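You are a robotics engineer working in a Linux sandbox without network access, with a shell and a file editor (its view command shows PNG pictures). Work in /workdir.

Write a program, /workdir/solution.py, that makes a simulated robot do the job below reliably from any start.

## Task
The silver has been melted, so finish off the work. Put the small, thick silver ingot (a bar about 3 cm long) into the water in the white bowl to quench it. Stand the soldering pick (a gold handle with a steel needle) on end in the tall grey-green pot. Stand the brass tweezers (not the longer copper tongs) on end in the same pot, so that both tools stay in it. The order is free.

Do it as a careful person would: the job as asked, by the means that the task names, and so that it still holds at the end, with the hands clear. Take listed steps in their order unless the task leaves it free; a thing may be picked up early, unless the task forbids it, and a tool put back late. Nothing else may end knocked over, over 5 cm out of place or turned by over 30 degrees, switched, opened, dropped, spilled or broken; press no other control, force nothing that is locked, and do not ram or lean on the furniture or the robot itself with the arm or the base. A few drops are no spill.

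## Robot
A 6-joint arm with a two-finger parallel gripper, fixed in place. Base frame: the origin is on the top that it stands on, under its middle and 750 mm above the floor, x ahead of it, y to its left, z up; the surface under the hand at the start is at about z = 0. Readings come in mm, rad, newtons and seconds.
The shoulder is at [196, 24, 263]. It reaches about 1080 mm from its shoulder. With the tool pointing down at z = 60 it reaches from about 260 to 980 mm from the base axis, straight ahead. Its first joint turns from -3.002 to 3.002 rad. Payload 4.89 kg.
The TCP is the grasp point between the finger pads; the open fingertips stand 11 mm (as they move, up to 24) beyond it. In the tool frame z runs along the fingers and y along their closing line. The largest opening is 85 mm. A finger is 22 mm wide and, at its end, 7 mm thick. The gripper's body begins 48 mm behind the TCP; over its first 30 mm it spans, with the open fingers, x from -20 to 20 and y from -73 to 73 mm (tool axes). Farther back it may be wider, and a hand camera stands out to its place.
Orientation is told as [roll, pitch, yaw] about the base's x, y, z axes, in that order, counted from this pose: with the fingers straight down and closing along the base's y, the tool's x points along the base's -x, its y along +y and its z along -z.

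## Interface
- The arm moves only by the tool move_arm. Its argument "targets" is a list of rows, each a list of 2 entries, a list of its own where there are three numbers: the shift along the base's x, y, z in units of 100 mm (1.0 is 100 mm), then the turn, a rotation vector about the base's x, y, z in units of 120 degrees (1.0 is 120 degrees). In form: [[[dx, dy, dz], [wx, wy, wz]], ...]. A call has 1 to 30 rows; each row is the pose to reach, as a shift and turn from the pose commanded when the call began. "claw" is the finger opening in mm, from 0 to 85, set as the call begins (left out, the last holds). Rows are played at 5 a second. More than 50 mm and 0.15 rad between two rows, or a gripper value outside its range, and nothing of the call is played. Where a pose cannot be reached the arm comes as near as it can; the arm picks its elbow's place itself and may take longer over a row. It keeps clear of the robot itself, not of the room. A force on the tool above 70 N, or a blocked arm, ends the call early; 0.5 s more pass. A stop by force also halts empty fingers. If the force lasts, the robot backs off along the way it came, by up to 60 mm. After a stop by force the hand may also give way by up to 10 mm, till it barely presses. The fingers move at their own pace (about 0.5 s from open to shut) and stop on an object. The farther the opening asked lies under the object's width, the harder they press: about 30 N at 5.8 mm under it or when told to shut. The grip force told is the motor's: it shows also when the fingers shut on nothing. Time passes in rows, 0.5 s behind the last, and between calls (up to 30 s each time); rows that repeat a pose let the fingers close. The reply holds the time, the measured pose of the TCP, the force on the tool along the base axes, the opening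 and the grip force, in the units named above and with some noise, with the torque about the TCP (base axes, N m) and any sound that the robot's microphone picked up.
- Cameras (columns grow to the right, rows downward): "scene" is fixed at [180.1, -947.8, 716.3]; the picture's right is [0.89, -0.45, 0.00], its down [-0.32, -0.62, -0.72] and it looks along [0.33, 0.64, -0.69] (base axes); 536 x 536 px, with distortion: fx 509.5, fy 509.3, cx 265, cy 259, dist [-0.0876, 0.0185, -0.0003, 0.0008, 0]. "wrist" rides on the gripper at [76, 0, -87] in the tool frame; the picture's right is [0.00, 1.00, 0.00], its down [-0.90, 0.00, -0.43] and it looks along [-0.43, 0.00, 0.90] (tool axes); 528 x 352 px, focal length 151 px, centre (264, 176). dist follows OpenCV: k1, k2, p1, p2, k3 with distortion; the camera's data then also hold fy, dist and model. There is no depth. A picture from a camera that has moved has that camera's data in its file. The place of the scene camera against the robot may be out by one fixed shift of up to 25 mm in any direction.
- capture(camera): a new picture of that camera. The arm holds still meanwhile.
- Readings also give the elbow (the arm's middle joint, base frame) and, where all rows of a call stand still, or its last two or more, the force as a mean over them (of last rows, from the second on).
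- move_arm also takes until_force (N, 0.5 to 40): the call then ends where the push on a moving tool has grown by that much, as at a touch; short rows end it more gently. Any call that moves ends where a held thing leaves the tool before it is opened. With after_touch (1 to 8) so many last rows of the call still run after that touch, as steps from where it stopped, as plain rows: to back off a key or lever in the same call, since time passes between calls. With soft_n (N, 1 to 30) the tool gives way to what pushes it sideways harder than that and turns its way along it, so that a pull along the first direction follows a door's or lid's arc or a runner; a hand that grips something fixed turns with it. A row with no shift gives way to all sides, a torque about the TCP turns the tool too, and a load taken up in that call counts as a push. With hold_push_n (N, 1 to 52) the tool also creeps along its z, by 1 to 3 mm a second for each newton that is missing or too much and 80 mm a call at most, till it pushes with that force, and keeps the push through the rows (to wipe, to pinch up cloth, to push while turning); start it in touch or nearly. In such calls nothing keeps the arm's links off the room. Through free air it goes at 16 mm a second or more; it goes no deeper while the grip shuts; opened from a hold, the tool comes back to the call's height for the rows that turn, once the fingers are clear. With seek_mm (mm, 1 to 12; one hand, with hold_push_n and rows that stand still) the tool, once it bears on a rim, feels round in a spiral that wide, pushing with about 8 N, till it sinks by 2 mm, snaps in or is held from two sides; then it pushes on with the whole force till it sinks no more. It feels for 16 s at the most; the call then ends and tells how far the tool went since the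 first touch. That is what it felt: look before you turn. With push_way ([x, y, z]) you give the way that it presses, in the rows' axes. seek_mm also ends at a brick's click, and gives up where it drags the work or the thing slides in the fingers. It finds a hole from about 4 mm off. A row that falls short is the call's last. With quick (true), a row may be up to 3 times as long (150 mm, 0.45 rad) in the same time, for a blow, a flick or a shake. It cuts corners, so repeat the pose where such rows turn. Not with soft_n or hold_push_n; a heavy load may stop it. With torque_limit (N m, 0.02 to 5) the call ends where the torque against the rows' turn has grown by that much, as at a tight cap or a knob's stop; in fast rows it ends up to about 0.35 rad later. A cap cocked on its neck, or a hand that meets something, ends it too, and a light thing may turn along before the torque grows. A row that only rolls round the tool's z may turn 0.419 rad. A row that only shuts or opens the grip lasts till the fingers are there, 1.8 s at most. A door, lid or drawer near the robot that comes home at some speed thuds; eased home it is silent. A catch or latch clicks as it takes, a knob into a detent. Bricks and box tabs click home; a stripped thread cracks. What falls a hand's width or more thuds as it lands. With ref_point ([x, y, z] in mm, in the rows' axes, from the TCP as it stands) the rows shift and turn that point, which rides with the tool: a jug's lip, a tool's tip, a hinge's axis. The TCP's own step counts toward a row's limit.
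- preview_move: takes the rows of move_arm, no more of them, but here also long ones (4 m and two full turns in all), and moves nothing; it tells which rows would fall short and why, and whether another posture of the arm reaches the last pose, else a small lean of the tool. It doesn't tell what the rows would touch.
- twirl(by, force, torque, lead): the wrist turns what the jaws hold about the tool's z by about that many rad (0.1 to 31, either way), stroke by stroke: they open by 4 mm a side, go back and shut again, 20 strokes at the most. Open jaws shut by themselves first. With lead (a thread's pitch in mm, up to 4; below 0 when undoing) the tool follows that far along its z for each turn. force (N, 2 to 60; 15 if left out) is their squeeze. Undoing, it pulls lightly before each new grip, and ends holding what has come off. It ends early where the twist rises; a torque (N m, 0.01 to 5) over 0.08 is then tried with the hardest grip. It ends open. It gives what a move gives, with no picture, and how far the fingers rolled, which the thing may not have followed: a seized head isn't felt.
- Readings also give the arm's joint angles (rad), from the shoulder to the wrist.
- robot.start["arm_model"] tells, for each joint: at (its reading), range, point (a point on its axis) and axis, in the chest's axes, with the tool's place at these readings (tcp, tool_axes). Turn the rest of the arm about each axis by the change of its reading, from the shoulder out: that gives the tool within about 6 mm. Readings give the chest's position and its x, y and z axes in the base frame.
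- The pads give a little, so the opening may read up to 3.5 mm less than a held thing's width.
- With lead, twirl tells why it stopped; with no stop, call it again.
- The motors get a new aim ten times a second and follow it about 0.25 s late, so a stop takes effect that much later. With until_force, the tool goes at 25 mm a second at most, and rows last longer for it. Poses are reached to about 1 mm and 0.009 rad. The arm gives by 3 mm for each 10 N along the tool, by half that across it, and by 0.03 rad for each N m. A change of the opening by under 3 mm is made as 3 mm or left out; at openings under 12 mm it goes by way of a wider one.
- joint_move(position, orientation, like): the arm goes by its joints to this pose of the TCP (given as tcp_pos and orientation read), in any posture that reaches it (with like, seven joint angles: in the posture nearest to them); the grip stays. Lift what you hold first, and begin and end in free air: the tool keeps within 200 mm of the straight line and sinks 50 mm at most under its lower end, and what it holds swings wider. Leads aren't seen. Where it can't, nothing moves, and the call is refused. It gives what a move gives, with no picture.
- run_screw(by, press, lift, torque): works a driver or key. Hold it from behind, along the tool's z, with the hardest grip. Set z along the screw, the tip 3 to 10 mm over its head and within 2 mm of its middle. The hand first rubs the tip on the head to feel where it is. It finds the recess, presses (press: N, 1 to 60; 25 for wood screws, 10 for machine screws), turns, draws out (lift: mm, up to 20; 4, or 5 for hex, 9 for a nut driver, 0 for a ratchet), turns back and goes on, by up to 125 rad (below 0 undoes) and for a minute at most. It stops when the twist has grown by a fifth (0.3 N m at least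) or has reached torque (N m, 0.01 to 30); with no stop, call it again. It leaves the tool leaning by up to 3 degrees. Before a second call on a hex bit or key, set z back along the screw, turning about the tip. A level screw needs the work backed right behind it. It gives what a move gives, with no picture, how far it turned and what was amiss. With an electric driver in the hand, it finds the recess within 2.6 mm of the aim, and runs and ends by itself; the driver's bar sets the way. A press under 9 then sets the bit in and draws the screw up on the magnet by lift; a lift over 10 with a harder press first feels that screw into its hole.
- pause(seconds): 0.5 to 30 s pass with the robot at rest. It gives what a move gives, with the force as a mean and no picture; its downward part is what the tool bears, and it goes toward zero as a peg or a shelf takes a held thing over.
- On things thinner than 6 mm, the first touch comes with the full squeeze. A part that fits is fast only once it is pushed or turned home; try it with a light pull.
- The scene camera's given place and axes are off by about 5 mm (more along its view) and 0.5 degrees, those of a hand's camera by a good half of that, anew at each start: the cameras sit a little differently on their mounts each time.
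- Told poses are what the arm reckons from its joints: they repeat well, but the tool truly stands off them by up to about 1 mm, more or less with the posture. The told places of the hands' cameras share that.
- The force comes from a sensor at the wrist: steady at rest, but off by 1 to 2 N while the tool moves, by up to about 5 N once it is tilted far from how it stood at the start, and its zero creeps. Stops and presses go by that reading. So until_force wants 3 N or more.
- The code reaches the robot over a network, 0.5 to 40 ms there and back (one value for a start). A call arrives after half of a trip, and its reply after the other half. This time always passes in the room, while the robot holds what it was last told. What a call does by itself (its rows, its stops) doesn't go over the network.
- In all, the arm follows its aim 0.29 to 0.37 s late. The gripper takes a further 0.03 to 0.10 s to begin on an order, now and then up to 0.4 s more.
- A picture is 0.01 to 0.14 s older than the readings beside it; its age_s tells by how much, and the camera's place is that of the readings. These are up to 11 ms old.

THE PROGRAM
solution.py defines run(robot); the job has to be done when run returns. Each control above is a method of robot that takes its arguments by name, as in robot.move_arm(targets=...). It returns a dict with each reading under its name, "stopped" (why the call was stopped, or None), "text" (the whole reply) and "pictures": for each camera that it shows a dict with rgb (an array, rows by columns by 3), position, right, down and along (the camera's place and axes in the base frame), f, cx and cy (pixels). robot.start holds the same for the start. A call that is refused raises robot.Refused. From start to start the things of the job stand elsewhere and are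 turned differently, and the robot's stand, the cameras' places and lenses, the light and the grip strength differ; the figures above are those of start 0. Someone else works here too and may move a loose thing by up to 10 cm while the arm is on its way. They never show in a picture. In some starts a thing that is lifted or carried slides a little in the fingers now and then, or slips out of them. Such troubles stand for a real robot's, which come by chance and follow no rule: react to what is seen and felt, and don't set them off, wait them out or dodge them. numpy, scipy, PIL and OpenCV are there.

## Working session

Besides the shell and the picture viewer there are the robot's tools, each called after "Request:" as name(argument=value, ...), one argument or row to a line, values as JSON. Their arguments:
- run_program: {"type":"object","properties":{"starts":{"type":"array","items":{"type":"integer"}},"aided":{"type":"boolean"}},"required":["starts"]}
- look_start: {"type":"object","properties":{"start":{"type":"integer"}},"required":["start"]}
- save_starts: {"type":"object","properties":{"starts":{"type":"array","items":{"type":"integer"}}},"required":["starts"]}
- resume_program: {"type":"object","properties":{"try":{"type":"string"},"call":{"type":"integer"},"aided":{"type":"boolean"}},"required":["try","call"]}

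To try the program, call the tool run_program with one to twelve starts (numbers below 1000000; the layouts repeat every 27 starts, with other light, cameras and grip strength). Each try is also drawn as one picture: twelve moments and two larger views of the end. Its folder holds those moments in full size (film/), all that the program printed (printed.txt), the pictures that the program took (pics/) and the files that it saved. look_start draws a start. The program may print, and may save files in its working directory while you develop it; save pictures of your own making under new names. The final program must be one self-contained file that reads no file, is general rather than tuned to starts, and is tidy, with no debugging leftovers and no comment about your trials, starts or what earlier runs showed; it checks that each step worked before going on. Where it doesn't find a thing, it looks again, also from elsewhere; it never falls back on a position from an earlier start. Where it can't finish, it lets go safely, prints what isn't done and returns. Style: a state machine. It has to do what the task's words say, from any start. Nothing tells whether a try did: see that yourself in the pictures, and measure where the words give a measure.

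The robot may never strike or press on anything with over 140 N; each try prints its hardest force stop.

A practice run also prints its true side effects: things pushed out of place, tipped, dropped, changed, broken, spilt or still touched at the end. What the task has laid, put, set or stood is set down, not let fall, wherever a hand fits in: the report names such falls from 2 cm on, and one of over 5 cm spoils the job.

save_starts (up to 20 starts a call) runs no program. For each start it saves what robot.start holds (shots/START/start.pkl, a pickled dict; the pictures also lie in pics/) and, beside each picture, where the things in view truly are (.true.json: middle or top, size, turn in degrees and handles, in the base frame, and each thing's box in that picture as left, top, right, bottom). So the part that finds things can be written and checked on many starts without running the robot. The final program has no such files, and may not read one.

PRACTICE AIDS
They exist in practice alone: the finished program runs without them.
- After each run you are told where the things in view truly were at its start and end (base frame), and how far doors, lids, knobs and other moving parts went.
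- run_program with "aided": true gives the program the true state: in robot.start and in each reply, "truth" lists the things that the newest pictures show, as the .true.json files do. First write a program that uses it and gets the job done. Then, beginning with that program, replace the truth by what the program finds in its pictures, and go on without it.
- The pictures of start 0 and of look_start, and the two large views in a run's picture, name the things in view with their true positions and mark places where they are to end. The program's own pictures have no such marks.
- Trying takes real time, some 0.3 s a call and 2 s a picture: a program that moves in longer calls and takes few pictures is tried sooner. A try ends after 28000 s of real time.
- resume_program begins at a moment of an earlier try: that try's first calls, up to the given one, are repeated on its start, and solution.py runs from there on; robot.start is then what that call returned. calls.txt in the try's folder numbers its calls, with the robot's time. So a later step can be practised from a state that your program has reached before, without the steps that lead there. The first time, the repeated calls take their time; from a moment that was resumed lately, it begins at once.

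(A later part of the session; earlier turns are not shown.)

Request:
run_program(
  starts=[1001,2002,30303,40404,123456,234567,345678,456789,567890,678901,789012,999999],
  aided=true,
)

```text
start 1001: the program ran to its end; ended at 343 s after 320 calls; force stops 0; side effects: none; picture: runs/017_start1001/film.png
truly, at the start (base frame, mm): silver ingot middle [430.0, -640.0, 26.0], turned 0.0 degrees; quench bowl middle [467.0, -482.0, 23.0], turned 4.0 degrees; soldering pick middle [273.0, -516.0, 4.0], turned 133.0 degrees; brush pot middle [313.0, -339.0, 43.0], turned -105.0 degrees; brass tweezers middle [229.0, -510.0, 5.0], turned 136.0 degrees; soldering block middle [-6.0, -542.0, 36.0], turned 21.0 degrees; third hand jaw middle [111.0, -370.0, 76.0], turned to -0.0 degrees (shut 0.0, open 10.0); soldering board middle [-15.0, -499.0, 22.0], turned 0.0 degrees; clear pot middle [-93.0, -618.0, 39.0], turned 0.0 degrees; wire rack middle [-27.0, -507.0, 7.0], turned 0.0 degrees; third hand arm middle [149.0, -360.0, 69.0], turned to 0.0 degrees (shut -25.0, open 50.0); long silver offcut middle [219.0, -570.0, 0.0], turned 0.0 degrees; short silver offcut middle [222.0, -556.0, 0.0], turned 0.0 degrees; steel stake middle [-135.0, -612.0, 55.0], turned 0.0 degrees; brass tweezers arm middle [223.0, -511.0, 5.0], turned to -0.0 degrees (shut 0.0, open 4.0); third hand swivel middle [179.0, -340.0, 68.0], turned to 0.0 degrees (shut -80.0, open 80.0)
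truly, at the end (base frame, mm): quench bowl middle [467.0, -482.0, 23.0], turned 4.0 degrees; soldering pick middle [333.0, -339.0, 83.0], turned 27.0 degrees; brush pot middle [313.0, -339.0, 43.0], turned -106.0 degrees; brass tweezers middle [319.0, -334.0, 63.0], turned -163.0 degrees; lilac case lid middle [353.0, -222.0, 72.0], turned to -0.0 degrees (shut 0.0, open 105.0); third hand swivel middle [179.0, -340.0, 68.0], turned to 0.0 degrees (shut -80.0, open 80.0); torch igniter button middle [525.0, -365.0, 147.0], slid to -0.0 (shut 0.0, open 5.0); lilac case middle [353.0, -222.0, 34.0], turned 0.0 degrees; steel heat shield middle [205.0, -239.0, 35.0], turned 0.0 degrees; third hand arm middle [149.0, -360.0, 69.0], turned to 0.0 degrees (shut -25.0, open 50.0); third hand jaw middle [111.0, -370.0, 76.0], turned to -0.0 degrees (shut 0.0, open 10.0); torch gas knob middle [550.0, -365.0, 125.0], turned to 0.0 degrees (shut 0.0, open 120.0); third hand stand middle [178.0, -340.0, 31.0], turned 0.0 degrees; butane blowtorch middle [509.0, -365.0, 72.0], turned 0.0 degrees; silver star plate middle [274.0, -464.0, 0.0], turned 0.0 degrees; silver star plate middle [335.0, -480.0, 0.0], turned 0.0 degrees
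truly, parts that move: third hand jaw turns from 0 (shut) to 10 (open) degrees: -0 at the start, -0 to -0 on the way, -0 at the end; third hand arm turns from -25 (shut) to 50 (open) degrees: 0 at the start, 0 to 0 on the way, 0 at the end; brass tweezers arm turns from 0 (shut) to 4 (open) degrees: -0 at the start, -0 to 2 on the way, -0 at the end; third hand swivel turns from -80 (shut) to 80 (open) degrees: 0 at the start, 0 to 0 on the way, 0 at the end; torch igniter button slides from 0 (shut) to 5 (open) mm: -0 at the start, -0 to -0 on the way, -0 at the end; torch gas knob turns from 0 (shut) to 120 (open) degrees: 0 at the start, 0 to 0 on the way, 0 at the end; lilac case lid turns from 0 (shut) to 105 (open) degrees: -0 at the start, -0 to -0 on the way, -0 at the end; first silver bezel strip bend turns from 0 (shut) to 80 (open) degrees: 0 at the start, -0.9 to 0 on the way, -0.9 at the end

start 2002: the program ran to its end; ended at 416 s after 381 calls; force stops 0; side effects: stone pink tipped; moonstone tipped; stone pink was pushed out of place; moonstone was pushed out of place; picture: runs/017_start2002/film.png
truly, at the start (base frame, mm): silver ingot middle [530.0, -640.0, 26.0], turned 0.0 degrees; quench bowl middle [658.0, -576.0, 23.0], turned 96.0 degrees; soldering pick middle [373.0, -516.0, 4.0], turned 133.0 degrees; brush pot middle [497.0, -557.0, 43.0], turned -79.0 degrees; brass tweezers middle [329.0, -510.0, 5.0], turned 136.0 degrees; soldering block middle [94.0, -542.0, 36.0], turned 21.0 degrees; soldering board middle [85.0, -499.0, 22.0], turned 0.0 degrees; steel stake middle [-35.0, -612.0, 55.0], turned 0.0 degrees; wire rack middle [73.0, -507.0, 7.0], turned 0.0 degrees; third hand jaw middle [211.0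, -370.0, 76.0], turned to -0.0 degrees (shut 0.0, open 10.0); clear pot middle [7.0, -618.0, 39.0], turned 0.0 degrees; third hand arm middle [249.0, -360.0, 69.0], turned to 0.0 degrees (shut -25.0, open 50.0); third hand swivel middle [279.0, -340.0, 68.0], turned to 0.0 degrees (shut -80.0, open 80.0); flux dish middle [50.0, -270.0, 10.0], turned 0.0 degrees; copper tongs middle [-189.0, -555.0, 6.0], turned 90.0 degrees; copper tongs arm middle [-204.0, -549.0, 6.0], turned to -0.0 degrees (shut 0.0, open 9.0)
truly, at the end (base frame, mm): quench bowl middle [658.0, -576.0, 23.0], turned 96.0 degrees; soldering pick middle [508.0, -573.0, 82.0], turned -35.0 degrees; brush pot middle [497.0, -557.0, 43.0], turned -79.0 degrees; brass tweezers middle [504.0, -560.0, 63.0], turned 139.0 degrees; brass tweezers arm middle [500.0, -562.0, 60.0], turned to -0.0 degrees (shut 0.0, open 4.0); torch igniter button middle [625.0, -365.0, 147.0], slid to -0.0 (shut 0.0, open 5.0); torch gas knob middle [650.0, -365.0, 125.0], turned to 0.0 degrees (shut 0.0, open 120.0); charcoal block middle [530.0, -640.0, 10.0], turned 0.0 degrees; butane blowtorch middle [609.0, -365.0, 72.0], turned 0.0 degrees; silver star plate middle [435.0, -480.0, 0.0], turned 0.0 degrees; silver star plate middle [406.0, -486.0, 0.0], turned 0.0 degrees; second silver bezel strip bend middle [380.0, -605.0, 0.0], turned to 0.0 degrees (shut 0.0, open 80.0); silver star plate middle [365.0, -454.0, 0.0], turned 7.0 degrees; long silver offcut middle [319.0, -570.0, 0.0], turned 0.0 degrees; narrow silver ring middle [730.0, -435.0, 7.0], turned 0.0 degrees; wide silver ring middle [730.0, -390.0, 10.0], turned 0.0 degrees
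truly, parts that move: third hand jaw turns from 0 (shut) to 10 (open) degrees: -0 at the start, -0 to -0 on the way, -0 at the end; third hand arm turns from -25 (shut) to 50 (open) degrees: 0 at the start, 0 to 0 on the way, 0 at the end; third hand swivel turns from -80 (shut) to 80 (open) degrees: 0 at the start, 0 to 0 on the way, 0 at the end; copper tongs arm turns from 0 (shut) to 9 (open) degrees: -0 at the start, -0 to -0 on the way, -0 at the end; torch igniter button slides from 0 (shut) to 5 (open) mm: -0 at the start, -0 to -0 on the way, -0 at the end; torch gas knob turns from 0 (shut) to 120 (open) degrees: 0 at the start, 0 to 0 on the way, 0 at the end; lilac case lid turns from 0 (shut) to 105 (open) degrees: -0 at the start, -0 to -0 on the way, -0 at the end; second silver bezel strip bend turns from 0 (shut) to 80 (open) degrees: 0 at the start, 0 to 0 on the way, 0 at the end

start 30303: the program ran to its end; ended at 272 s after 225 calls; force stops 0; side effects: none; picture: runs/017_start30303/film.png
truly, at the start (base frame, mm): silver ingot middle [480.0, -640.0, 26.0], turned 0.0 degrees; quench bowl middle [624.0, -640.0, 23.0], turned 161.0 degrees; soldering pick middle [323.0, -516.0, 4.0], turned 133.0 degrees; brush pot middle [419.0, -433.0, 43.0], turned -176.0 degrees; brass tweezers middle [279.0, -510.0, 5.0], turned 136.0 degrees; lilac case lid middle [403.0, -222.0, 72.0], turned to -0.0 degrees (shut 0.0, open 105.0); torch igniter button middle [575.0, -365.0, 147.0], slid to -0.0 (shut 0.0, open 5.0); lilac case middle [403.0, -222.0, 34.0], turned 0.0 degrees; steel heat shield middle [255.0, -239.0, 35.0], turned 0.0 degrees; torch gas knob middle [600.0, -365.0, 125.0], turned to 0.0 degrees (shut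 0.0, open 120.0); third hand swivel middle [229.0, -340.0, 68.0], turned to 0.0 degrees (shut -80.0, open 80.0); third hand arm middle [199.0, -360.0, 69.0], turned to 0.0 degrees (shut -25.0, open 50.0); butane blowtorch middle [559.0, -365.0, 72.0], turned 0.0 degrees; third hand jaw middle [161.0, -370.0, 76.0], turned to -0.0 degrees (shut 0.0, open 10.0); third hand stand middle [228.0, -340.0, 31.0], turned 0.0 degrees; butane can middle [700.0, -180.0, 83.0], turned 0.0 degrees
truly, at the end (base frame, mm): quench bowl middle [624.0, -640.0, 23.0], turned 161.0 degrees; soldering pick middle [437.0, -426.0, 82.0], turned -15.0 degrees; brush pot middle [419.0, -433.0, 43.0], turned -176.0 degrees; brass tweezers middle [427.0, -431.0, 63.0], turned 175.0 degrees; torch igniter button middle [575.0, -365.0, 147.0], slid to -0.0 (shut 0.0, open 5.0); brass tweezers arm middle [424.0, -435.0, 60.0], turned to -0.0 degrees (shut 0.0, open 4.0); torch gas knob middle [600.0, -365.0, 125.0], turned to 0.0 degrees (shut 0.0, open 120.0); butane blowtorch middle [559.0, -365.0, 72.0], turned 0.0 degrees; lilac case lid middle [403.0, -222.0, 72.0], turned to -0.0 degrees (shut 0.0, open 105.0); silver star plate middle [385.0, -480.0, 0.0], turned 0.0 degrees; silver star plate middle [356.0, -486.0, 0.0], turned 0.0 degrees; silver star plate middle [324.0, -464.0, 0.0], turned 0.0 degrees; third hand swivel middle [229.0, -340.0, 68.0], turned to 0.0 degrees (shut -80.0, open 80.0); lilac case middle [403.0, -222.0, 34.0], turned 0.0 degrees; third hand arm middle [199.0, -360.0, 69.0], turned to 0.0 degrees (shut -25.0, open 50.0); fourth silver bezel strip bend middle [359.0, -592.0, 2.0], turned to 0.0 degrees (shut 0.0, open 80.0)
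truly, parts that move: lilac case lid turns from 0 (shut) to 105 (open) degrees: -0 at the start, -0 to -0 on the way, -0 at the end; torch igniter button slides from 0 (shut) to 5 (open) mm: -0 at the start, -0 to -0 on the way, -0 at the end; torch gas knob turns from 0 (shut) to 120 (open) degrees: 0 at the start, 0 to 0 on the way, 0 at the end; third hand swivel turns from -80 (shut) to 80 (open) degrees: 0 at the start, 0 to 0 on the way, 0 at the end; third hand arm turns from -25 (shut) to 50 (open) degrees: 0 at the start, 0 to 0 on the way, 0 at the end; third hand jaw turns from 0 (shut) to 10 (open) degrees: -0 at the start, -0 to -0 on the way, -0 at the end; fourth silver bezel strip bend turns from 0 (shut) to 80 (open) degrees: 0 at the start, 0 to 0 on the way, 0 at the end; third silver bezel strip bend turns from 0 (shut) to 80 (open) degrees: 0 at the start, 0 to 0 on the way, 0 at the end

start 40404: the program ran to its end; ended at 269 s after 225 calls; force stops 0; side effects: none; picture: runs/017_start40404/film.png
truly, at the start (base frame, mm): silver ingot middle [480.0, -640.0, 26.0], turned 0.0 degrees; quench bowl middle [654.0, -634.0, 23.0], turned -83.0 degrees; soldering pick middle [323.0, -516.0, 4.0], turned 133.0 degrees; brush pot middle [489.0, -479.0, 43.0], turned 27.0 degrees; brass tweezers middle [279.0, -510.0, 5.0], turned 136.0 degrees; third hand swivel middle [229.0, -340.0, 68.0], turned to 0.0 degrees (shut -80.0, open 80.0); third hand arm middle [199.0, -360.0, 69.0], turned to 0.0 degrees (shut -25.0, open 50.0); torch igniter button middle [575.0, -365.0, 147.0], slid to -0.0 (shut 0.0, open 5.0); silver star plate middle [324.0, -464.0, 0.0], turned 0.0 degrees; silver star plate middle [356.0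, -486.0, 0.0], turned 0.0 degrees; third hand jaw middle [161.0, -370.0, 76.0], turned to -0.0 degrees (shut 0.0, open 10.0); silver star plate middle [385.0, -480.0, 0.0], turned 0.0 degrees; brass tweezers arm middle [273.0, -511.0, 5.0], turned to -0.0 degrees (shut 0.0, open 4.0); short silver offcut middle [272.0, -556.0, 0.0], turned 0.0 degrees; fourth silver bezel strip bend middle [359.0, -592.0, 2.0], turned to 0.0 degrees (shut 0.0, open 80.0); long silver offcut middle [269.0, -570.0, 0.0], turned 0.0 degrees
truly, at the end (base frame, mm): quench bowl middle [654.0, -634.0, 23.0], turned -83.0 degrees; soldering pick middle [509.0, -478.0, 82.0], turned -29.0 degrees; brush pot middle [489.0, -479.0, 43.0], turned 27.0 degrees; brass tweezers middle [496.0, -482.0, 64.0], turned 167.0 degrees; torch igniter button middle [575.0, -365.0, 147.0], slid to -0.0 (shut 0.0, open 5.0); torch gas knob middle [600.0, -365.0, 125.0], turned to 0.0 degrees (shut 0.0, open 120.0); brass tweezers arm middle [493.0, -486.0, 60.0], turned to -0.0 degrees (shut 0.0, open 4.0); butane blowtorch middle [559.0, -365.0, 72.0], turned 0.0 degrees; silver star plate middle [385.0, -480.0, 0.0], turned 0.0 degrees; narrow silver ring middle [680.0, -435.0, 7.0], turned 0.0 degrees; wide silver ring middle [680.0, -390.0, 10.0], turned 0.0 degrees; silver star plate middle [356.0, -486.0, 0.0], turned 0.0 degrees; charcoal block middle [480.0, -641.0, 10.0], turned 0.0 degrees; blackened silver ring middle [712.0, -440.0, 8.0], turned 0.0 degrees; lilac case lid middle [403.0, -222.0, 72.0], turned to -0.0 degrees (shut 0.0, open 105.0); silver star plate middle [324.0, -464.0, 0.0], turned 0.0 degrees
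truly, parts that move: third hand swivel turns from -80 (shut) to 80 (open) degrees: 0 at the start, 0 to 0 on the way, 0 at the end; third hand arm turns from -25 (shut) to 50 (open) degrees: 0 at the start, 0 to 0 on the way, 0 at the end; torch igniter button slides from 0 (shut) to 5 (open) mm: -0 at the start, -0 to -0 on the way, -0 at the end; third hand jaw turns from 0 (shut) to 10 (open) degrees: -0 at the start, -0 to -0 on the way, -0 at the end; brass tweezers arm turns from 0 (shut) to 4 (open) degrees: -0 at the start, -0 to 2.2 on the way, -0 at the end; fourth silver bezel strip bend turns from 0 (shut) to 80 (open) degrees: 0 at the start, 0 to 0 on the way, 0 at the end; torch gas knob turns from 0 (shut) to 120 (open) degrees: 0 at the start, 0 to 0 on the way, 0 at the end; lilac case lid turns from 0 (shut) to 105 (open) degrees: -0 at the start, -0 to -0 on the way, -0 at the end

start 123456: the program ran to its end; ended at 254 s after 217 calls; force stops 0; side effects: none; picture: runs/017_start123456/film.png
truly, at the start (base frame, mm): silver ingot middle [480.0, -640.0, 26.0], turned 0.0 degrees; quench bowl middle [654.0, -634.0, 23.0], turned -83.0 degrees; soldering pick middle [323.0, -516.0, 4.0], turned 133.0 degrees; brush pot middle [489.0, -479.0, 43.0], turned 27.0 degrees; brass tweezers middle [279.0, -510.0, 5.0], turned 136.0 degrees; third hand jaw middle [161.0, -370.0, 76.0], turned to -0.0 degrees (shut 0.0, open 10.0); third hand arm middle [199.0, -360.0, 69.0], turned to 0.0 degrees (shut -25.0, open 50.0); third hand swivel middle [229.0, -340.0, 68.0], turned to 0.0 degrees (shut -80.0, open 80.0); third hand stand middle [228.0, -340.0, 31.0], turned 0.0 degrees; soldering block middle [44.0, -542.0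, 36.0], turned 21.0 degrees; soldering board middle [35.0, -499.0, 22.0], turned 0.0 degrees; steel heat shield middle [255.0, -239.0, 35.0], turned 0.0 degrees; brass tweezers arm middle [273.0, -511.0, 5.0], turned to -0.0 degrees (shut 0.0, open 4.0); wire rack middle [23.0, -507.0, 7.0], turned 0.0 degrees; silver star plate middle [324.0, -464.0, 0.0], turned 0.0 degrees; long silver offcut middle [269.0, -570.0, 0.0], turned 0.0 degrees
truly, at the end (base frame, mm): quench bowl middle [654.0, -634.0, 23.0], turned -83.0 degrees; soldering pick middle [507.0, -486.0, 82.0], turned 7.0 degrees; brush pot middle [489.0, -479.0, 43.0], turned 27.0 degrees; brass tweezers middle [497.0, -477.0, 63.0], turned 177.0 degrees; torch igniter button middle [575.0, -365.0, 147.0], slid to -0.0 (shut 0.0, open 5.0); torch gas knob middle [600.0, -365.0, 125.0], turned to 0.0 degrees (shut 0.0, open 120.0); brass tweezers arm middle [494.0, -481.0, 60.0], turned to -0.0 degrees (shut 0.0, open 4.0); butane blowtorch middle [559.0, -365.0, 72.0], turned 0.0 degrees; silver star plate middle [385.0, -480.0, 0.0], turned 0.0 degrees; silver star plate middle [357.0, -486.0, 0.0], turned 0.0 degrees; lilac case lid middle [403.0, -222.0, 72.0], turned to -0.0 degrees (shut 0.0, open 105.0); silver star plate middle [324.0, -464.0, 0.0], turned 0.0 degrees; narrow silver ring middle [680.0, -435.0, 7.0], turned 0.0 degrees; wide silver ring middle [680.0, -390.0, 10.0], turned 0.0 degrees; charcoal block middle [480.0, -640.0, 10.0], turned 0.0 degrees; blackened silver ring middle [712.0, -440.0, 8.0], turned 0.0 degrees
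truly, parts that move: third hand jaw turns from 0 (shut) to 10 (open) degrees: -0 at the start, -0 to -0 on the way, -0 at the end; third hand arm turns from -25 (shut) to 50 (open) degrees: 0 at the start, 0 to 0 on the way, 0 at the end; third hand swivel turns from -80 (shut) to 80 (open) degrees: 0 at the start, 0 to 0 on the way, 0 at the end; brass tweezers arm turns from 0 (shut) to 4 (open) degrees: -0 at the start, -0 to 1.7 on the way, -0 at the end; torch igniter button slides from 0 (shut) to 5 (open) mm: -0 at the start, -0 to -0 on the way, -0 at the end; torch gas knob turns from 0 (shut) to 120 (open) degrees: 0 at the start, 0 to 0 on the way, 0 at the end; first silver bezel strip bend turns from 0 (shut) to 80 (open) degrees: 0 at the start, 0 to 0 on the way, 0 at the end; lilac case lid turns from 0 (shut) to 105 (open) degrees: -0 at the start, -0 to -0 on the way, -0 at the end

start 234567: the program ran to its end; ended at 299 s after 265 calls; force stops 0; side effects: none; picture: runs/017_start234567/film.png
truly, at the start (base frame, mm): silver ingot middle [480.0, -640.0, 26.0], turned 0.0 degrees; quench bowl middle [562.0, -534.0, 23.0], turned 17.0 degrees; soldering pick middle [323.0, -516.0, 4.0], turned 133.0 degrees; brush pot middle [324.0, -352.0, 43.0], turned -94.0 degrees; brass tweezers middle [279.0, -510.0, 5.0], turned 136.0 degrees; torch igniter button middle [575.0, -365.0, 147.0], slid to -0.0 (shut 0.0, open 5.0); torch gas knob middle [600.0, -365.0, 125.0], turned to 0.0 degrees (shut 0.0, open 120.0); butane blowtorch middle [559.0, -365.0, 72.0], turned 0.0 degrees; lilac case lid middle [403.0, -222.0, 72.0], turned to -0.0 degrees (shut 0.0, open 105.0); butane can middle [700.0, -180.0, 83.0],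 turned 0.0 degrees; lilac case middle [403.0, -222.0, 34.0], turned 0.0 degrees; wide silver ring middle [680.0, -390.0, 10.0], turned 0.0 degrees; narrow silver ring middle [680.0, -435.0, 7.0], turned 0.0 degrees; blackened silver ring middle [712.0, -440.0, 8.0], turned 0.0 degrees; felt tray middle [730.0, -410.0, 6.0], turned 0.0 degrees; steel heat shield middle [255.0, -239.0, 35.0], turned 0.0 degrees
truly, at the end (base frame, mm): quench bowl middle [562.0, -534.0, 23.0], turned 17.0 degrees; soldering pick middle [342.0, -355.0, 80.0], turned 14.0 degrees; brush pot middle [324.0, -352.0, 43.0], turned -94.0 degrees; brass tweezers middle [331.0, -348.0, 63.0], turned -171.0 degrees; brass tweezers arm middle [330.0, -353.0, 60.0], turned to -0.0 degrees (shut 0.0, open 4.0); third hand swivel middle [229.0, -340.0, 68.0], turned to 0.0 degrees (shut -80.0, open 80.0); lilac case lid middle [403.0, -222.0, 72.0], turned to -0.0 degrees (shut 0.0, open 105.0); third hand arm middle [199.0, -360.0, 69.0], turned to 0.0 degrees (shut -25.0, open 50.0); steel heat shield middle [255.0, -239.0, 35.0], turned 0.0 degrees; third hand jaw middle [161.0, -370.0, 76.0], turned to -0.0 degrees (shut 0.0, open 10.0); lilac case middle [403.0, -222.0, 34.0], turned 0.0 degrees; third hand stand middle [228.0, -340.0, 31.0], turned 0.0 degrees; torch igniter button middle [575.0, -365.0, 147.0], slid to -0.0 (shut 0.0, open 5.0); silver star plate middle [324.0, -464.0, 0.0], turned 0.0 degrees; silver star plate middle [356.0, -486.0, 0.0], turned 0.0 degrees; silver star plate middle [385.0, -480.0, 0.0], turned 0.0 degrees
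truly, parts that move: torch igniter button slides from 0 (shut) to 5 (open) mm: -0 at the start, -0 to -0 on the way, -0 at the end; torch gas knob turns from 0 (shut) to 120 (open) degrees: 0 at the start, 0 to 0 on the way, 0 at the end; lilac case lid turns from 0 (shut) to 105 (open) degrees: -0 at the start, -0 to -0 on the way, -0 at the end; fourth silver bezel strip bend turns from 0 (shut) to 80 (open) degrees: 0 at the start, 0 to 0 on the way, 0 at the end; third hand swivel turns from -80 (shut) to 80 (open) degrees: 0 at the start, 0 to 0 on the way, 0 at the end; third silver bezel strip bend turns from 0 (shut) to 80 (open) degrees: 0 at the start, 0 to 0 on the way, 0 at the end; brass tweezers arm turns from 0 (shut) to 4 (open) degrees: -0 at the start, -0 to 1.8 on the way, -0 at the end; third hand arm turns from -25 (shut) to 50 (open) degrees: 0 at the start, 0 to 0 on the way, 0 at the end

start 345678: the program ran to its end; ended at 319 s after 257 calls; force stops 0; side effects: none; picture: runs/017_start345678/film.png
truly, at the start (base frame, mm): silver ingot middle [480.0, -640.0, 26.0], turned 0.0 degrees; quench bowl middle [607.0, -637.0, 23.0], turned -179.0 degrees; soldering pick middle [323.0, -516.0, 4.0], turned 133.0 degrees; brush pot middle [510.0, -461.0, 43.0], turned 21.0 degrees; brass tweezers middle [279.0, -510.0, 5.0], turned 136.0 degrees; steel stake middle [-85.0, -612.0, 55.0], turned 0.0 degrees; clear pot middle [-43.0, -618.0, 39.0], turned 0.0 degrees; soldering block middle [44.0, -542.0, 36.0], turned 21.0 degrees; soldering board middle [35.0, -499.0, 22.0], turned 0.0 degrees; wire rack middle [23.0, -507.0, 7.0], turned 0.0 degrees; third hand jaw middle [161.0, -370.0, 76.0], turned to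 -0.0 degrees (shut 0.0, open 10.0); copper tongs middle [-239.0, -555.0, 6.0], turned 90.0 degrees; copper tongs arm middle [-254.0, -549.0, 6.0], turned to -0.0 degrees (shut 0.0, open 9.0); third hand arm middle [199.0, -360.0, 69.0], turned to 0.0 degrees (shut -25.0, open 50.0); flux dish middle [0.0, -270.0, 10.0], turned 0.0 degrees; third hand swivel middle [229.0, -340.0, 68.0], turned to 0.0 degrees (shut -80.0, open 80.0)
truly, at the end (base frame, mm): quench bowl middle [607.0, -637.0, 23.0], turned -179.0 degrees; soldering pick middle [523.0, -475.0, 83.0], turned -23.0 degrees; brush pot middle [510.0, -461.0, 43.0], turned 21.0 degrees; brass tweezers middle [518.0, -463.0, 63.0], turned 150.0 degrees; torch igniter button middle [575.0, -365.0, 147.0], slid to -0.0 (shut 0.0, open 5.0); torch gas knob middle [600.0, -365.0, 125.0], turned to 0.0 degrees (shut 0.0, open 120.0); butane blowtorch middle [559.0, -365.0, 72.0], turned 0.0 degrees; wide silver ring middle [680.0, -390.0, 10.0], turned 0.0 degrees; narrow silver ring middle [680.0, -435.0, 7.0], turned 0.0 degrees; silver star plate middle [385.0, -480.0, 0.0], turned 0.0 degrees; blackened silver ring middle [712.0, -440.0, 8.0], turned 0.0 degrees; lilac case lid middle [403.0, -222.0, 72.0], turned to -0.0 degrees (shut 0.0, open 105.0); silver star plate middle [358.0, -487.0, 0.0], turned -1.0 degrees; felt tray middle [730.0, -410.0, 6.0], turned 0.0 degrees; charcoal block middle [480.0, -640.0, 10.0], turned 0.0 degrees; silver star plate middle [324.0, -464.0, 0.0], turned 0.0 degrees
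truly, parts that move: third hand jaw turns from 0 (shut) to 10 (open) degrees: -0 at the start, -0 to -0 on the way, -0 at the end; copper tongs arm turns from 0 (shut) to 9 (open) degrees: -0 at the start, -0 to -0 on the way, -0 at the end; third hand arm turns from -25 (shut) to 50 (open) degrees: 0 at the start, 0 to 0 on the way, 0 at the end; third hand swivel turns from -80 (shut) to 80 (open) degrees: 0 at the start, 0 to 0 on the way, 0 at the end; torch igniter button slides from 0 (shut) to 5 (open) mm: -0 at the start, -0 to -0 on the way, -0 at the end; torch gas knob turns from 0 (shut) to 120 (open) degrees: 0 at the start, 0 to 0 on the way, 0 at the end; lilac case lid turns from 0 (shut) to 105 (open) degrees: -0 at the start, -0 to -0 on the way, -0 at the end; brass tweezers arm turns from 0 (shut) to 4 (open) degrees: -0 at the start, -0 to 0.8 on the way, -0 at the end

start 456789: the program ran to its end; ended at 262 s after 221 calls; force stops 0; side effects: none; picture: runs/017_start456789/film.png
truly, at the start (base frame, mm): silver ingot middle [480.0, -640.0, 26.0], turned 0.0 degrees; quench bowl middle [501.0, -500.0, 23.0], turned -46.0 degrees; soldering pick middle [323.0, -516.0, 4.0], turned 133.0 degrees; brush pot middle [436.0, -355.0, 43.0], turned -93.0 degrees; brass tweezers middle [279.0, -510.0, 5.0], turned 136.0 degrees; third hand jaw middle [161.0, -370.0, 76.0], turned to -0.0 degrees (shut 0.0, open 10.0); third hand arm middle [199.0, -360.0, 69.0], turned to 0.0 degrees (shut -25.0, open 50.0); third hand swivel middle [229.0, -340.0, 68.0], turned to 0.0 degrees (shut -80.0, open 80.0); brass tweezers arm middle [273.0, -511.0, 5.0], turned to -0.0 degrees (shut 0.0, open 4.0); long silver offcut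 middle [269.0, -570.0, 0.0], turned 0.0 degrees; soldering block middle [44.0, -542.0, 36.0], turned 21.0 degrees; silver star plate middle [324.0, -464.0, 0.0], turned 0.0 degrees; silver star plate middle [356.0, -486.0, 0.0], turned 0.0 degrees; soldering board middle [35.0, -499.0, 22.0], turned 0.0 degrees; silver star plate middle [385.0, -480.0, 0.0], turned 0.0 degrees; wire rack middle [23.0, -507.0, 7.0], turned 0.0 degrees
truly, at the end (base frame, mm): quench bowl middle [501.0, -500.0, 23.0], turned -46.0 degrees; soldering pick middle [453.0, -365.0, 83.0], turned -2.0 degrees; brush pot middle [436.0, -355.0, 43.0], turned -93.0 degrees; brass tweezers middle [444.0, -355.0, 64.0], turned 169.0 degrees; torch igniter button middle [575.0, -365.0, 147.0], slid to -0.0 (shut 0.0, open 5.0); torch gas knob middle [600.0, -365.0, 125.0], turned to 0.0 degrees (shut 0.0, open 120.0); lilac case lid middle [403.0, -222.0, 72.0], turned to -0.0 degrees (shut 0.0, open 105.0); butane blowtorch middle [559.0, -365.0, 72.0], turned 0.0 degrees; lilac case middle [403.0, -222.0, 34.0], turned 0.0 degrees; third hand swivel middle [229.0, -340.0, 68.0], turned to 0.0 degrees (shut -80.0, open 80.0); steel heat shield middle [255.0, -239.0, 35.0], turned 0.0 degrees; silver star plate middle [385.0, -480.0, 0.0], turned 0.0 degrees; third hand arm middle [199.0, -360.0, 69.0], turned to 0.0 degrees (shut -25.0, open 50.0); silver star plate middle [356.0, -486.0, 0.0], turned 0.0 degrees; silver star plate middle [324.0, -464.0, 0.0], turned 0.0 degrees; third hand stand middle [228.0, -340.0, 31.0], turned 0.0 degrees
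truly, parts that move: third hand jaw turns from 0 (shut) to 10 (open) degrees: -0 at the start, -0 to -0 on the way, -0 at the end; third hand arm turns from -25 (shut) to 50 (open) degrees: 0 at the start, 0 to 0 on the way, 0 at the end; third hand swivel turns from -80 (shut) to 80 (open) degrees: 0 at the start, 0 to 0 on the way, 0 at the end; brass tweezers arm turns from 0 (shut) to 4 (open) degrees: -0 at the start, -0 to 2.4 on the way, -0 at the end; torch igniter button slides from 0 (shut) to 5 (open) mm: -0 at the start, -0 to -0 on the way, -0 at the end; torch gas knob turns from 0 (shut) to 120 (open) degrees: 0 at the start, 0 to 0 on the way, 0 at the end; lilac case lid turns from 0 (shut) to 105 (open) degrees: -0 at the start, -0 to -0 on the way, -0 at the end; first silver bezel strip bend turns from 0 (shut) to 80 (open) degrees: 0 at the start, 0 to 0 on the way, 0 at the end

start 567890: the program ran to its end; ended at 384 s after 333 calls; force stops 0; side effects: wire short was pushed out of place; picture: runs/017_start567890/film.png
truly, at the start (base frame, mm): silver ingot middle [480.0, -640.0, 26.0], turned 0.0 degrees; quench bowl middle [631.0, -546.0, 23.0], turned -160.0 degrees; soldering pick middle [323.0, -516.0, 4.0], turned 133.0 degrees; brush pot middle [372.0, -392.0, 43.0], turned 57.0 degrees; brass tweezers middle [279.0, -510.0, 5.0], turned 136.0 degrees; steel stake middle [-85.0, -612.0, 55.0], turned 0.0 degrees; clear pot middle [-43.0, -618.0, 39.0], turned 0.0 degrees; soldering block middle [44.0, -542.0, 36.0], turned 21.0 degrees; soldering board middle [35.0, -499.0, 22.0], turned 0.0 degrees; wire rack middle [23.0, -507.0, 7.0], turned 0.0 degrees; third hand jaw middle [161.0, -370.0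, 76.0], turned to -0.0 degrees (shut 0.0, open 10.0); copper tongs middle [-239.0, -555.0, 6.0], turned 90.0 degrees; pickle pot lid middle [-365.0, -540.0, 125.0], turned 0.0 degrees; copper tongs arm middle [-254.0, -549.0, 6.0], turned to -0.0 degrees (shut 0.0, open 9.0); third hand arm middle [199.0, -360.0, 69.0], turned to 0.0 degrees (shut -25.0, open 50.0)
truly, at the end (base frame, mm): quench bowl middle [631.0, -546.0, 23.0], turned -161.0 degrees; soldering pick middle [389.0, -399.0, 80.0], turned 0.0 degrees; brush pot middle [372.0, -392.0, 43.0], turned 57.0 degrees; brass tweezers middle [380.0, -390.0, 63.0], turned 175.0 degrees; brass tweezers arm middle [377.0, -394.0, 60.0], turned to -0.0 degrees (shut 0.0, open 4.0); torch igniter button middle [575.0, -365.0, 147.0], slid to -0.0 (shut 0.0, open 5.0); lilac case lid middle [403.0, -222.0, 72.0], turned to -0.0 degrees (shut 0.0, open 105.0); torch gas knob middle [600.0, -365.0, 125.0], turned to 0.0 degrees (shut 0.0, open 120.0); third hand swivel middle [229.0, -340.0, 68.0], turned to 0.0 degrees (shut -80.0, open 80.0); butane blowtorch middle [559.0, -365.0, 72.0], turned 0.0 degrees; lilac case middle [403.0, -222.0, 34.0], turned 0.0 degrees; third hand arm middle [199.0, -360.0, 69.0], turned to 0.0 degrees (shut -25.0, open 50.0); silver star plate middle [385.0, -480.0, 0.0], turned 0.0 degrees; silver star plate middle [324.0, -464.0, 0.0], turned 0.0 degrees; silver star plate middle [356.0, -486.0, 0.0], turned 0.0 degrees; steel heat shield middle [255.0, -239.0, 35.0], turned 0.0 degrees
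truly, parts that move: third hand jaw turns from 0 (shut) to 10 (open) degrees: -0 at the start, -0 to -0 on the way, -0 at the end; copper tongs arm turns from 0 (shut) to 9 (open) degrees: -0 at the start, -0 to -0 on the way, -0 at the end; third hand arm turns from -25 (shut) to 50 (open) degrees: 0 at the start, 0 to 0 on the way, 0 at the end; torch igniter button slides from 0 (shut) to 5 (open) mm: -0 at the start, -0 to -0 on the way, -0 at the end; torch gas knob turns from 0 (shut) to 120 (open) degrees: 0 at the start, 0 to 0 on the way, 0 at the end; lilac case lid turns from 0 (shut) to 105 (open) degrees: -0 at the start, -0 to -0 on the way, -0 at the end; third hand swivel turns from -80 (shut) to 80 (open) degrees: 0 at the start, 0 to 0 on the way, 0 at the end; brass tweezers arm turns from 0 (shut) to 4 (open) degrees: -0 at the start, -0 to 3.2 on the way, -0 at the end

start 678901: the program ran to its end; ended at 361 s after 324 calls; force stops 0; side effects: none; picture: runs/017_start678901/film.png
truly, at the start (base frame, mm): silver ingot middle [530.0, -640.0, 26.0], turned 0.0 degrees; quench bowl middle [666.0, -653.0, 23.0], turned 171.0 degrees; soldering pick middle [373.0, -516.0, 4.0], turned 133.0 degrees; brush pot middle [554.0, -457.0, 43.0], turned 62.0 degrees; brass tweezers middle [329.0, -510.0, 5.0], turned 136.0 degrees; third hand swivel middle [279.0, -340.0, 68.0], turned to 0.0 degrees (shut -80.0, open 80.0); third hand arm middle [249.0, -360.0, 69.0], turned to 0.0 degrees (shut -25.0, open 50.0); third hand jaw middle [211.0, -370.0, 76.0], turned to -0.0 degrees (shut 0.0, open 10.0); lilac case lid middle [453.0, -222.0, 72.0], turned to -0.0 degrees (shut 0.0, open 105.0); steel heat shield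 middle [305.0, -239.0, 35.0], turned 0.0 degrees; third hand stand middle [278.0, -340.0, 31.0], turned 0.0 degrees; torch igniter button middle [625.0, -365.0, 147.0], slid to -0.0 (shut 0.0, open 5.0); lilac case middle [453.0, -222.0, 34.0], turned 0.0 degrees; silver star plate middle [374.0, -464.0, 0.0], turned 0.0 degrees; torch gas knob middle [650.0, -365.0, 125.0], turned to 0.0 degrees (shut 0.0, open 120.0); brass tweezers arm middle [323.0, -511.0, 5.0], turned to -0.0 degrees (shut 0.0, open 4.0)
truly, at the end (base frame, mm): quench bowl middle [666.0, -653.0, 23.0], turned 171.0 degrees; soldering pick middle [563.0, -474.0, 82.0], turned -37.0 degrees; brush pot middle [554.0, -457.0, 43.0], turned 62.0 degrees; brass tweezers middle [562.0, -460.0, 63.0], turned 135.0 degrees; torch igniter button middle [625.0, -365.0, 147.0], slid to -0.0 (shut 0.0, open 5.0); torch gas knob middle [650.0, -365.0, 125.0], turned to 0.0 degrees (shut 0.0, open 120.0); butane blowtorch middle [609.0, -365.0, 72.0], turned 0.0 degrees; narrow silver ring middle [730.0, -435.0, 7.0], turned 0.0 degrees; wide silver ring middle [730.0, -390.0, 10.0], turned 0.0 degrees; silver star plate middle [435.0, -480.0, 0.0], turned 0.0 degrees; blackened silver ring middle [762.0, -440.0, 8.0], turned 0.0 degrees; lilac case lid middle [453.0, -222.0, 72.0], turned to -0.0 degrees (shut 0.0, open 105.0); silver star plate middle [406.0, -486.0, 0.0], turned 0.0 degrees; felt tray middle [780.0, -410.0, 6.0], turned 0.0 degrees; charcoal block middle [530.0, -640.0, 10.0], turned 0.0 degrees; silver star plate middle [379.0, -466.0, 0.0], turned 11.0 degrees
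truly, parts that move: third hand swivel turns from -80 (shut) to 80 (open) degrees: 0 at the start, 0 to 0 on the way, 0 at the end; third hand arm turns from -25 (shut) to 50 (open) degrees: 0 at the start, 0 to 0 on the way, 0 at the end; third hand jaw turns from 0 (shut) to 10 (open) degrees: -0 at the start, -0 to -0 on the way, -0 at the end; lilac case lid turns from 0 (shut) to 105 (open) degrees: -0 at the start, -0 to -0 on the way, -0 at the end; torch igniter button slides from 0 (shut) to 5 (open) mm: -0 at the start, -0 to -0 on the way, -0 at the end; torch gas knob turns from 0 (shut) to 120 (open) degrees: 0 at the start, 0 to 0 on the way, 0 at the end; brass tweezers arm turns from 0 (shut) to 4 (open) degrees: -0 at the start, -0 to 0.5 on the way, -0 at the end; first silver bezel strip bend turns from 0 (shut) to 80 (open) degrees: 0 at the start, 0 to 0 on the way, 0 at the end

start 789012: the program ran to its end; ended at 378 s after 349 calls; force stops 0; side effects: none; picture: runs/017_start789012/film.png
truly, at the start (base frame, mm): silver ingot middle [480.0, -640.0, 26.0], turned 0.0 degrees; quench bowl middle [562.0, -534.0, 23.0], turned 17.0 degrees; soldering pick middle [323.0, -516.0, 4.0], turned 133.0 degrees; brush pot middle [324.0, -352.0, 43.0], turned -94.0 degrees; brass tweezers middle [279.0, -510.0, 5.0], turned 136.0 degrees; third hand swivel middle [229.0, -340.0, 68.0], turned to 0.0 degrees (shut -80.0, open 80.0); third hand arm middle [199.0, -360.0, 69.0], turned to 0.0 degrees (shut -25.0, open 50.0); third hand jaw middle [161.0, -370.0, 76.0], turned to -0.0 degrees (shut 0.0, open 10.0); torch igniter button middle [575.0, -365.0, 147.0], slid to -0.0 (shut 0.0, open 5.0); silver star plate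 middle [324.0, -464.0, 0.0], turned 0.0 degrees; brass tweezers arm middle [273.0, -511.0, 5.0], turned to -0.0 degrees (shut 0.0, open 4.0); lilac case lid middle [403.0, -222.0, 72.0], turned to -0.0 degrees (shut 0.0, open 105.0); silver star plate middle [356.0, -486.0, 0.0], turned 0.0 degrees; torch gas knob middle [600.0, -365.0, 125.0], turned to 0.0 degrees (shut 0.0, open 120.0); silver star plate middle [385.0, -480.0, 0.0], turned 0.0 degrees; third hand stand middle [228.0, -340.0, 31.0], turned 0.0 degrees
truly, at the end (base frame, mm): quench bowl middle [562.0, -534.0, 23.0], turned 17.0 degrees; soldering pick middle [342.0, -357.0, 81.0], turned 14.0 degrees; brush pot middle [324.0, -352.0, 43.0], turned -94.0 degrees; brass tweezers middle [332.0, -348.0, 63.0], turned -177.0 degrees; third hand swivel middle [229.0, -340.0, 68.0], turned to 0.0 degrees (shut -80.0, open 80.0); lilac case lid middle [403.0, -222.0, 72.0], turned to -0.0 degrees (shut 0.0, open 105.0); third hand arm middle [199.0, -360.0, 69.0], turned to 0.0 degrees (shut -25.0, open 50.0); steel heat shield middle [255.0, -239.0, 35.0], turned 0.0 degrees; third hand jaw middle [161.0, -370.0, 76.0], turned to -0.0 degrees (shut 0.0, open 10.0); lilac case middle [403.0, -222.0, 34.0], turned 0.0 degrees; third hand stand middle [228.0, -340.0, 31.0], turned 0.0 degrees; torch igniter button middle [575.0, -365.0, 147.0], slid to -0.0 (shut 0.0, open 5.0); silver star plate middle [324.0, -464.0, 0.0], turned 0.0 degrees; torch gas knob middle [600.0, -365.0, 125.0], turned to 0.0 degrees (shut 0.0, open 120.0); silver star plate middle [356.0, -486.0, 0.0], turned 0.0 degrees; silver star plate middle [385.0, -480.0, 0.0], turned 0.0 degrees
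truly, parts that move: third hand swivel turns from -80 (shut) to 80 (open) degrees: 0 at the start, 0 to 0 on the way, 0 at the end; third hand arm turns from -25 (shut) to 50 (open) degrees: 0 at the start, 0 to 0 on the way, 0 at the end; third hand jaw turns from 0 (shut) to 10 (open) degrees: -0 at the start, -0 to -0 on the way, -0 at the end; torch igniter button slides from 0 (shut) to 5 (open) mm: -0 at the start, -0 to -0 on the way, -0 at the end; brass tweezers arm turns from 0 (shut) to 4 (open) degrees: -0 at the start, -0 to 1.7 on the way, -0 at the end; lilac case lid turns from 0 (shut) to 105 (open) degrees: -0 at the start, -0 to -0 on the way, -0 at the end; torch gas knob turns from 0 (shut) to 120 (open) degrees: 0 at the start, 0 to 0 on the way, 0 at the end; first silver bezel strip bend turns from 0 (shut) to 80 (open) degrees: 0 at the start, 0 to 0 on the way, 0 at the end

start 999999: the program ran to its end; ended at 265 s after 221 calls; force stops 0; side effects: none; picture: runs/017_start999999/film.png
truly, at the start (base frame, mm): silver ingot middle [530.0, -640.0, 26.0], turned 0.0 degrees; quench bowl middle [682.0, -551.0, 23.0], turned -72.0 degrees; soldering pick middle [373.0, -516.0, 4.0], turned 133.0 degrees; brush pot middle [548.0, -465.0, 43.0], turned -98.0 degrees; brass tweezers middle [329.0, -510.0, 5.0], turned 136.0 degrees; torch igniter button middle [625.0, -365.0, 147.0], slid to -0.0 (shut 0.0, open 5.0); lilac case lid middle [453.0, -222.0, 72.0], turned to -0.0 degrees (shut 0.0, open 105.0); torch gas knob middle [650.0, -365.0, 125.0], turned to 0.0 degrees (shut 0.0, open 120.0); butane blowtorch middle [609.0, -365.0, 72.0], turned 0.0 degrees; lilac case middle [453.0, -222.0, 34.0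], turned 0.0 degrees; third hand swivel middle [279.0, -340.0, 68.0], turned to 0.0 degrees (shut -80.0, open 80.0); steel heat shield middle [305.0, -239.0, 35.0], turned 0.0 degrees; third hand arm middle [249.0, -360.0, 69.0], turned to 0.0 degrees (shut -25.0, open 50.0); third hand jaw middle [211.0, -370.0, 76.0], turned to -0.0 degrees (shut 0.0, open 10.0); third hand stand middle [278.0, -340.0, 31.0], turned 0.0 degrees; silver star plate middle [435.0, -480.0, 0.0], turned 0.0 degrees
truly, at the end (base frame, mm): quench bowl middle [682.0, -551.0, 23.0], turned -72.0 degrees; soldering pick middle [557.0, -482.0, 83.0], turned -33.0 degrees; brush pot middle [548.0, -465.0, 43.0], turned -98.0 degrees; brass tweezers middle [555.0, -468.0, 63.0], turned 137.0 degrees; torch igniter button middle [625.0, -365.0, 147.0], slid to -0.0 (shut 0.0, open 5.0); torch gas knob middle [650.0, -365.0, 125.0], turned to 0.0 degrees (shut 0.0, open 120.0); brass tweezers arm middle [551.0, -470.0, 60.0], turned to -0.0 degrees (shut 0.0, open 4.0); butane blowtorch middle [609.0, -365.0, 72.0], turned 0.0 degrees; narrow silver ring middle [730.0, -435.0, 7.0], turned 0.0 degrees; wide silver ring middle [730.0, -390.0, 10.0], turned 0.0 degrees; silver star plate middle [435.0, -480.0, 0.0], turned 0.0 degrees; blackened silver ring middle [762.0, -440.0, 8.0], turned 0.0 degrees; silver star plate middle [406.0, -486.0, 0.0], turned 0.0 degrees; lilac case lid middle [453.0, -222.0, 72.0], turned to -0.0 degrees (shut 0.0, open 105.0); charcoal block middle [530.0, -640.0, 10.0], turned 0.0 degrees; felt tray middle [780.0, -410.0, 6.0], turned 0.0 degrees
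truly, parts that move: torch igniter button slides from 0 (shut) to 5 (open) mm: -0 at the start, -0 to -0 on the way, -0 at the end; lilac case lid turns from 0 (shut) to 105 (open) degrees: -0 at the start, -0 to -0 on the way, -0 at the end; torch gas knob turns from 0 (shut) to 120 (open) degrees: 0 at the start, 0 to 0 on the way, 0 at the end; third hand swivel turns from -80 (shut) to 80 (open) degrees: 0 at the start, 0 to 0 on the way, 0 at the end; third hand arm turns from -25 (shut) to 50 (open) degrees: 0 at the start, 0 to 0 on the way, 0 at the end; third hand jaw turns from 0 (shut) to 10 (open) degrees: -0 at the start, -0 to -0 on the way, -0 at the end; fourth silver bezel strip bend turns from 0 (shut) to 80 (open) degrees: 0 at the start, 0 to 0 on the way, 0 at the end; third silver bezel strip bend turns from 0 (shut) to 80 (open) degrees: 0 at the start, 0 to 0 on the way, 0 at the end
```

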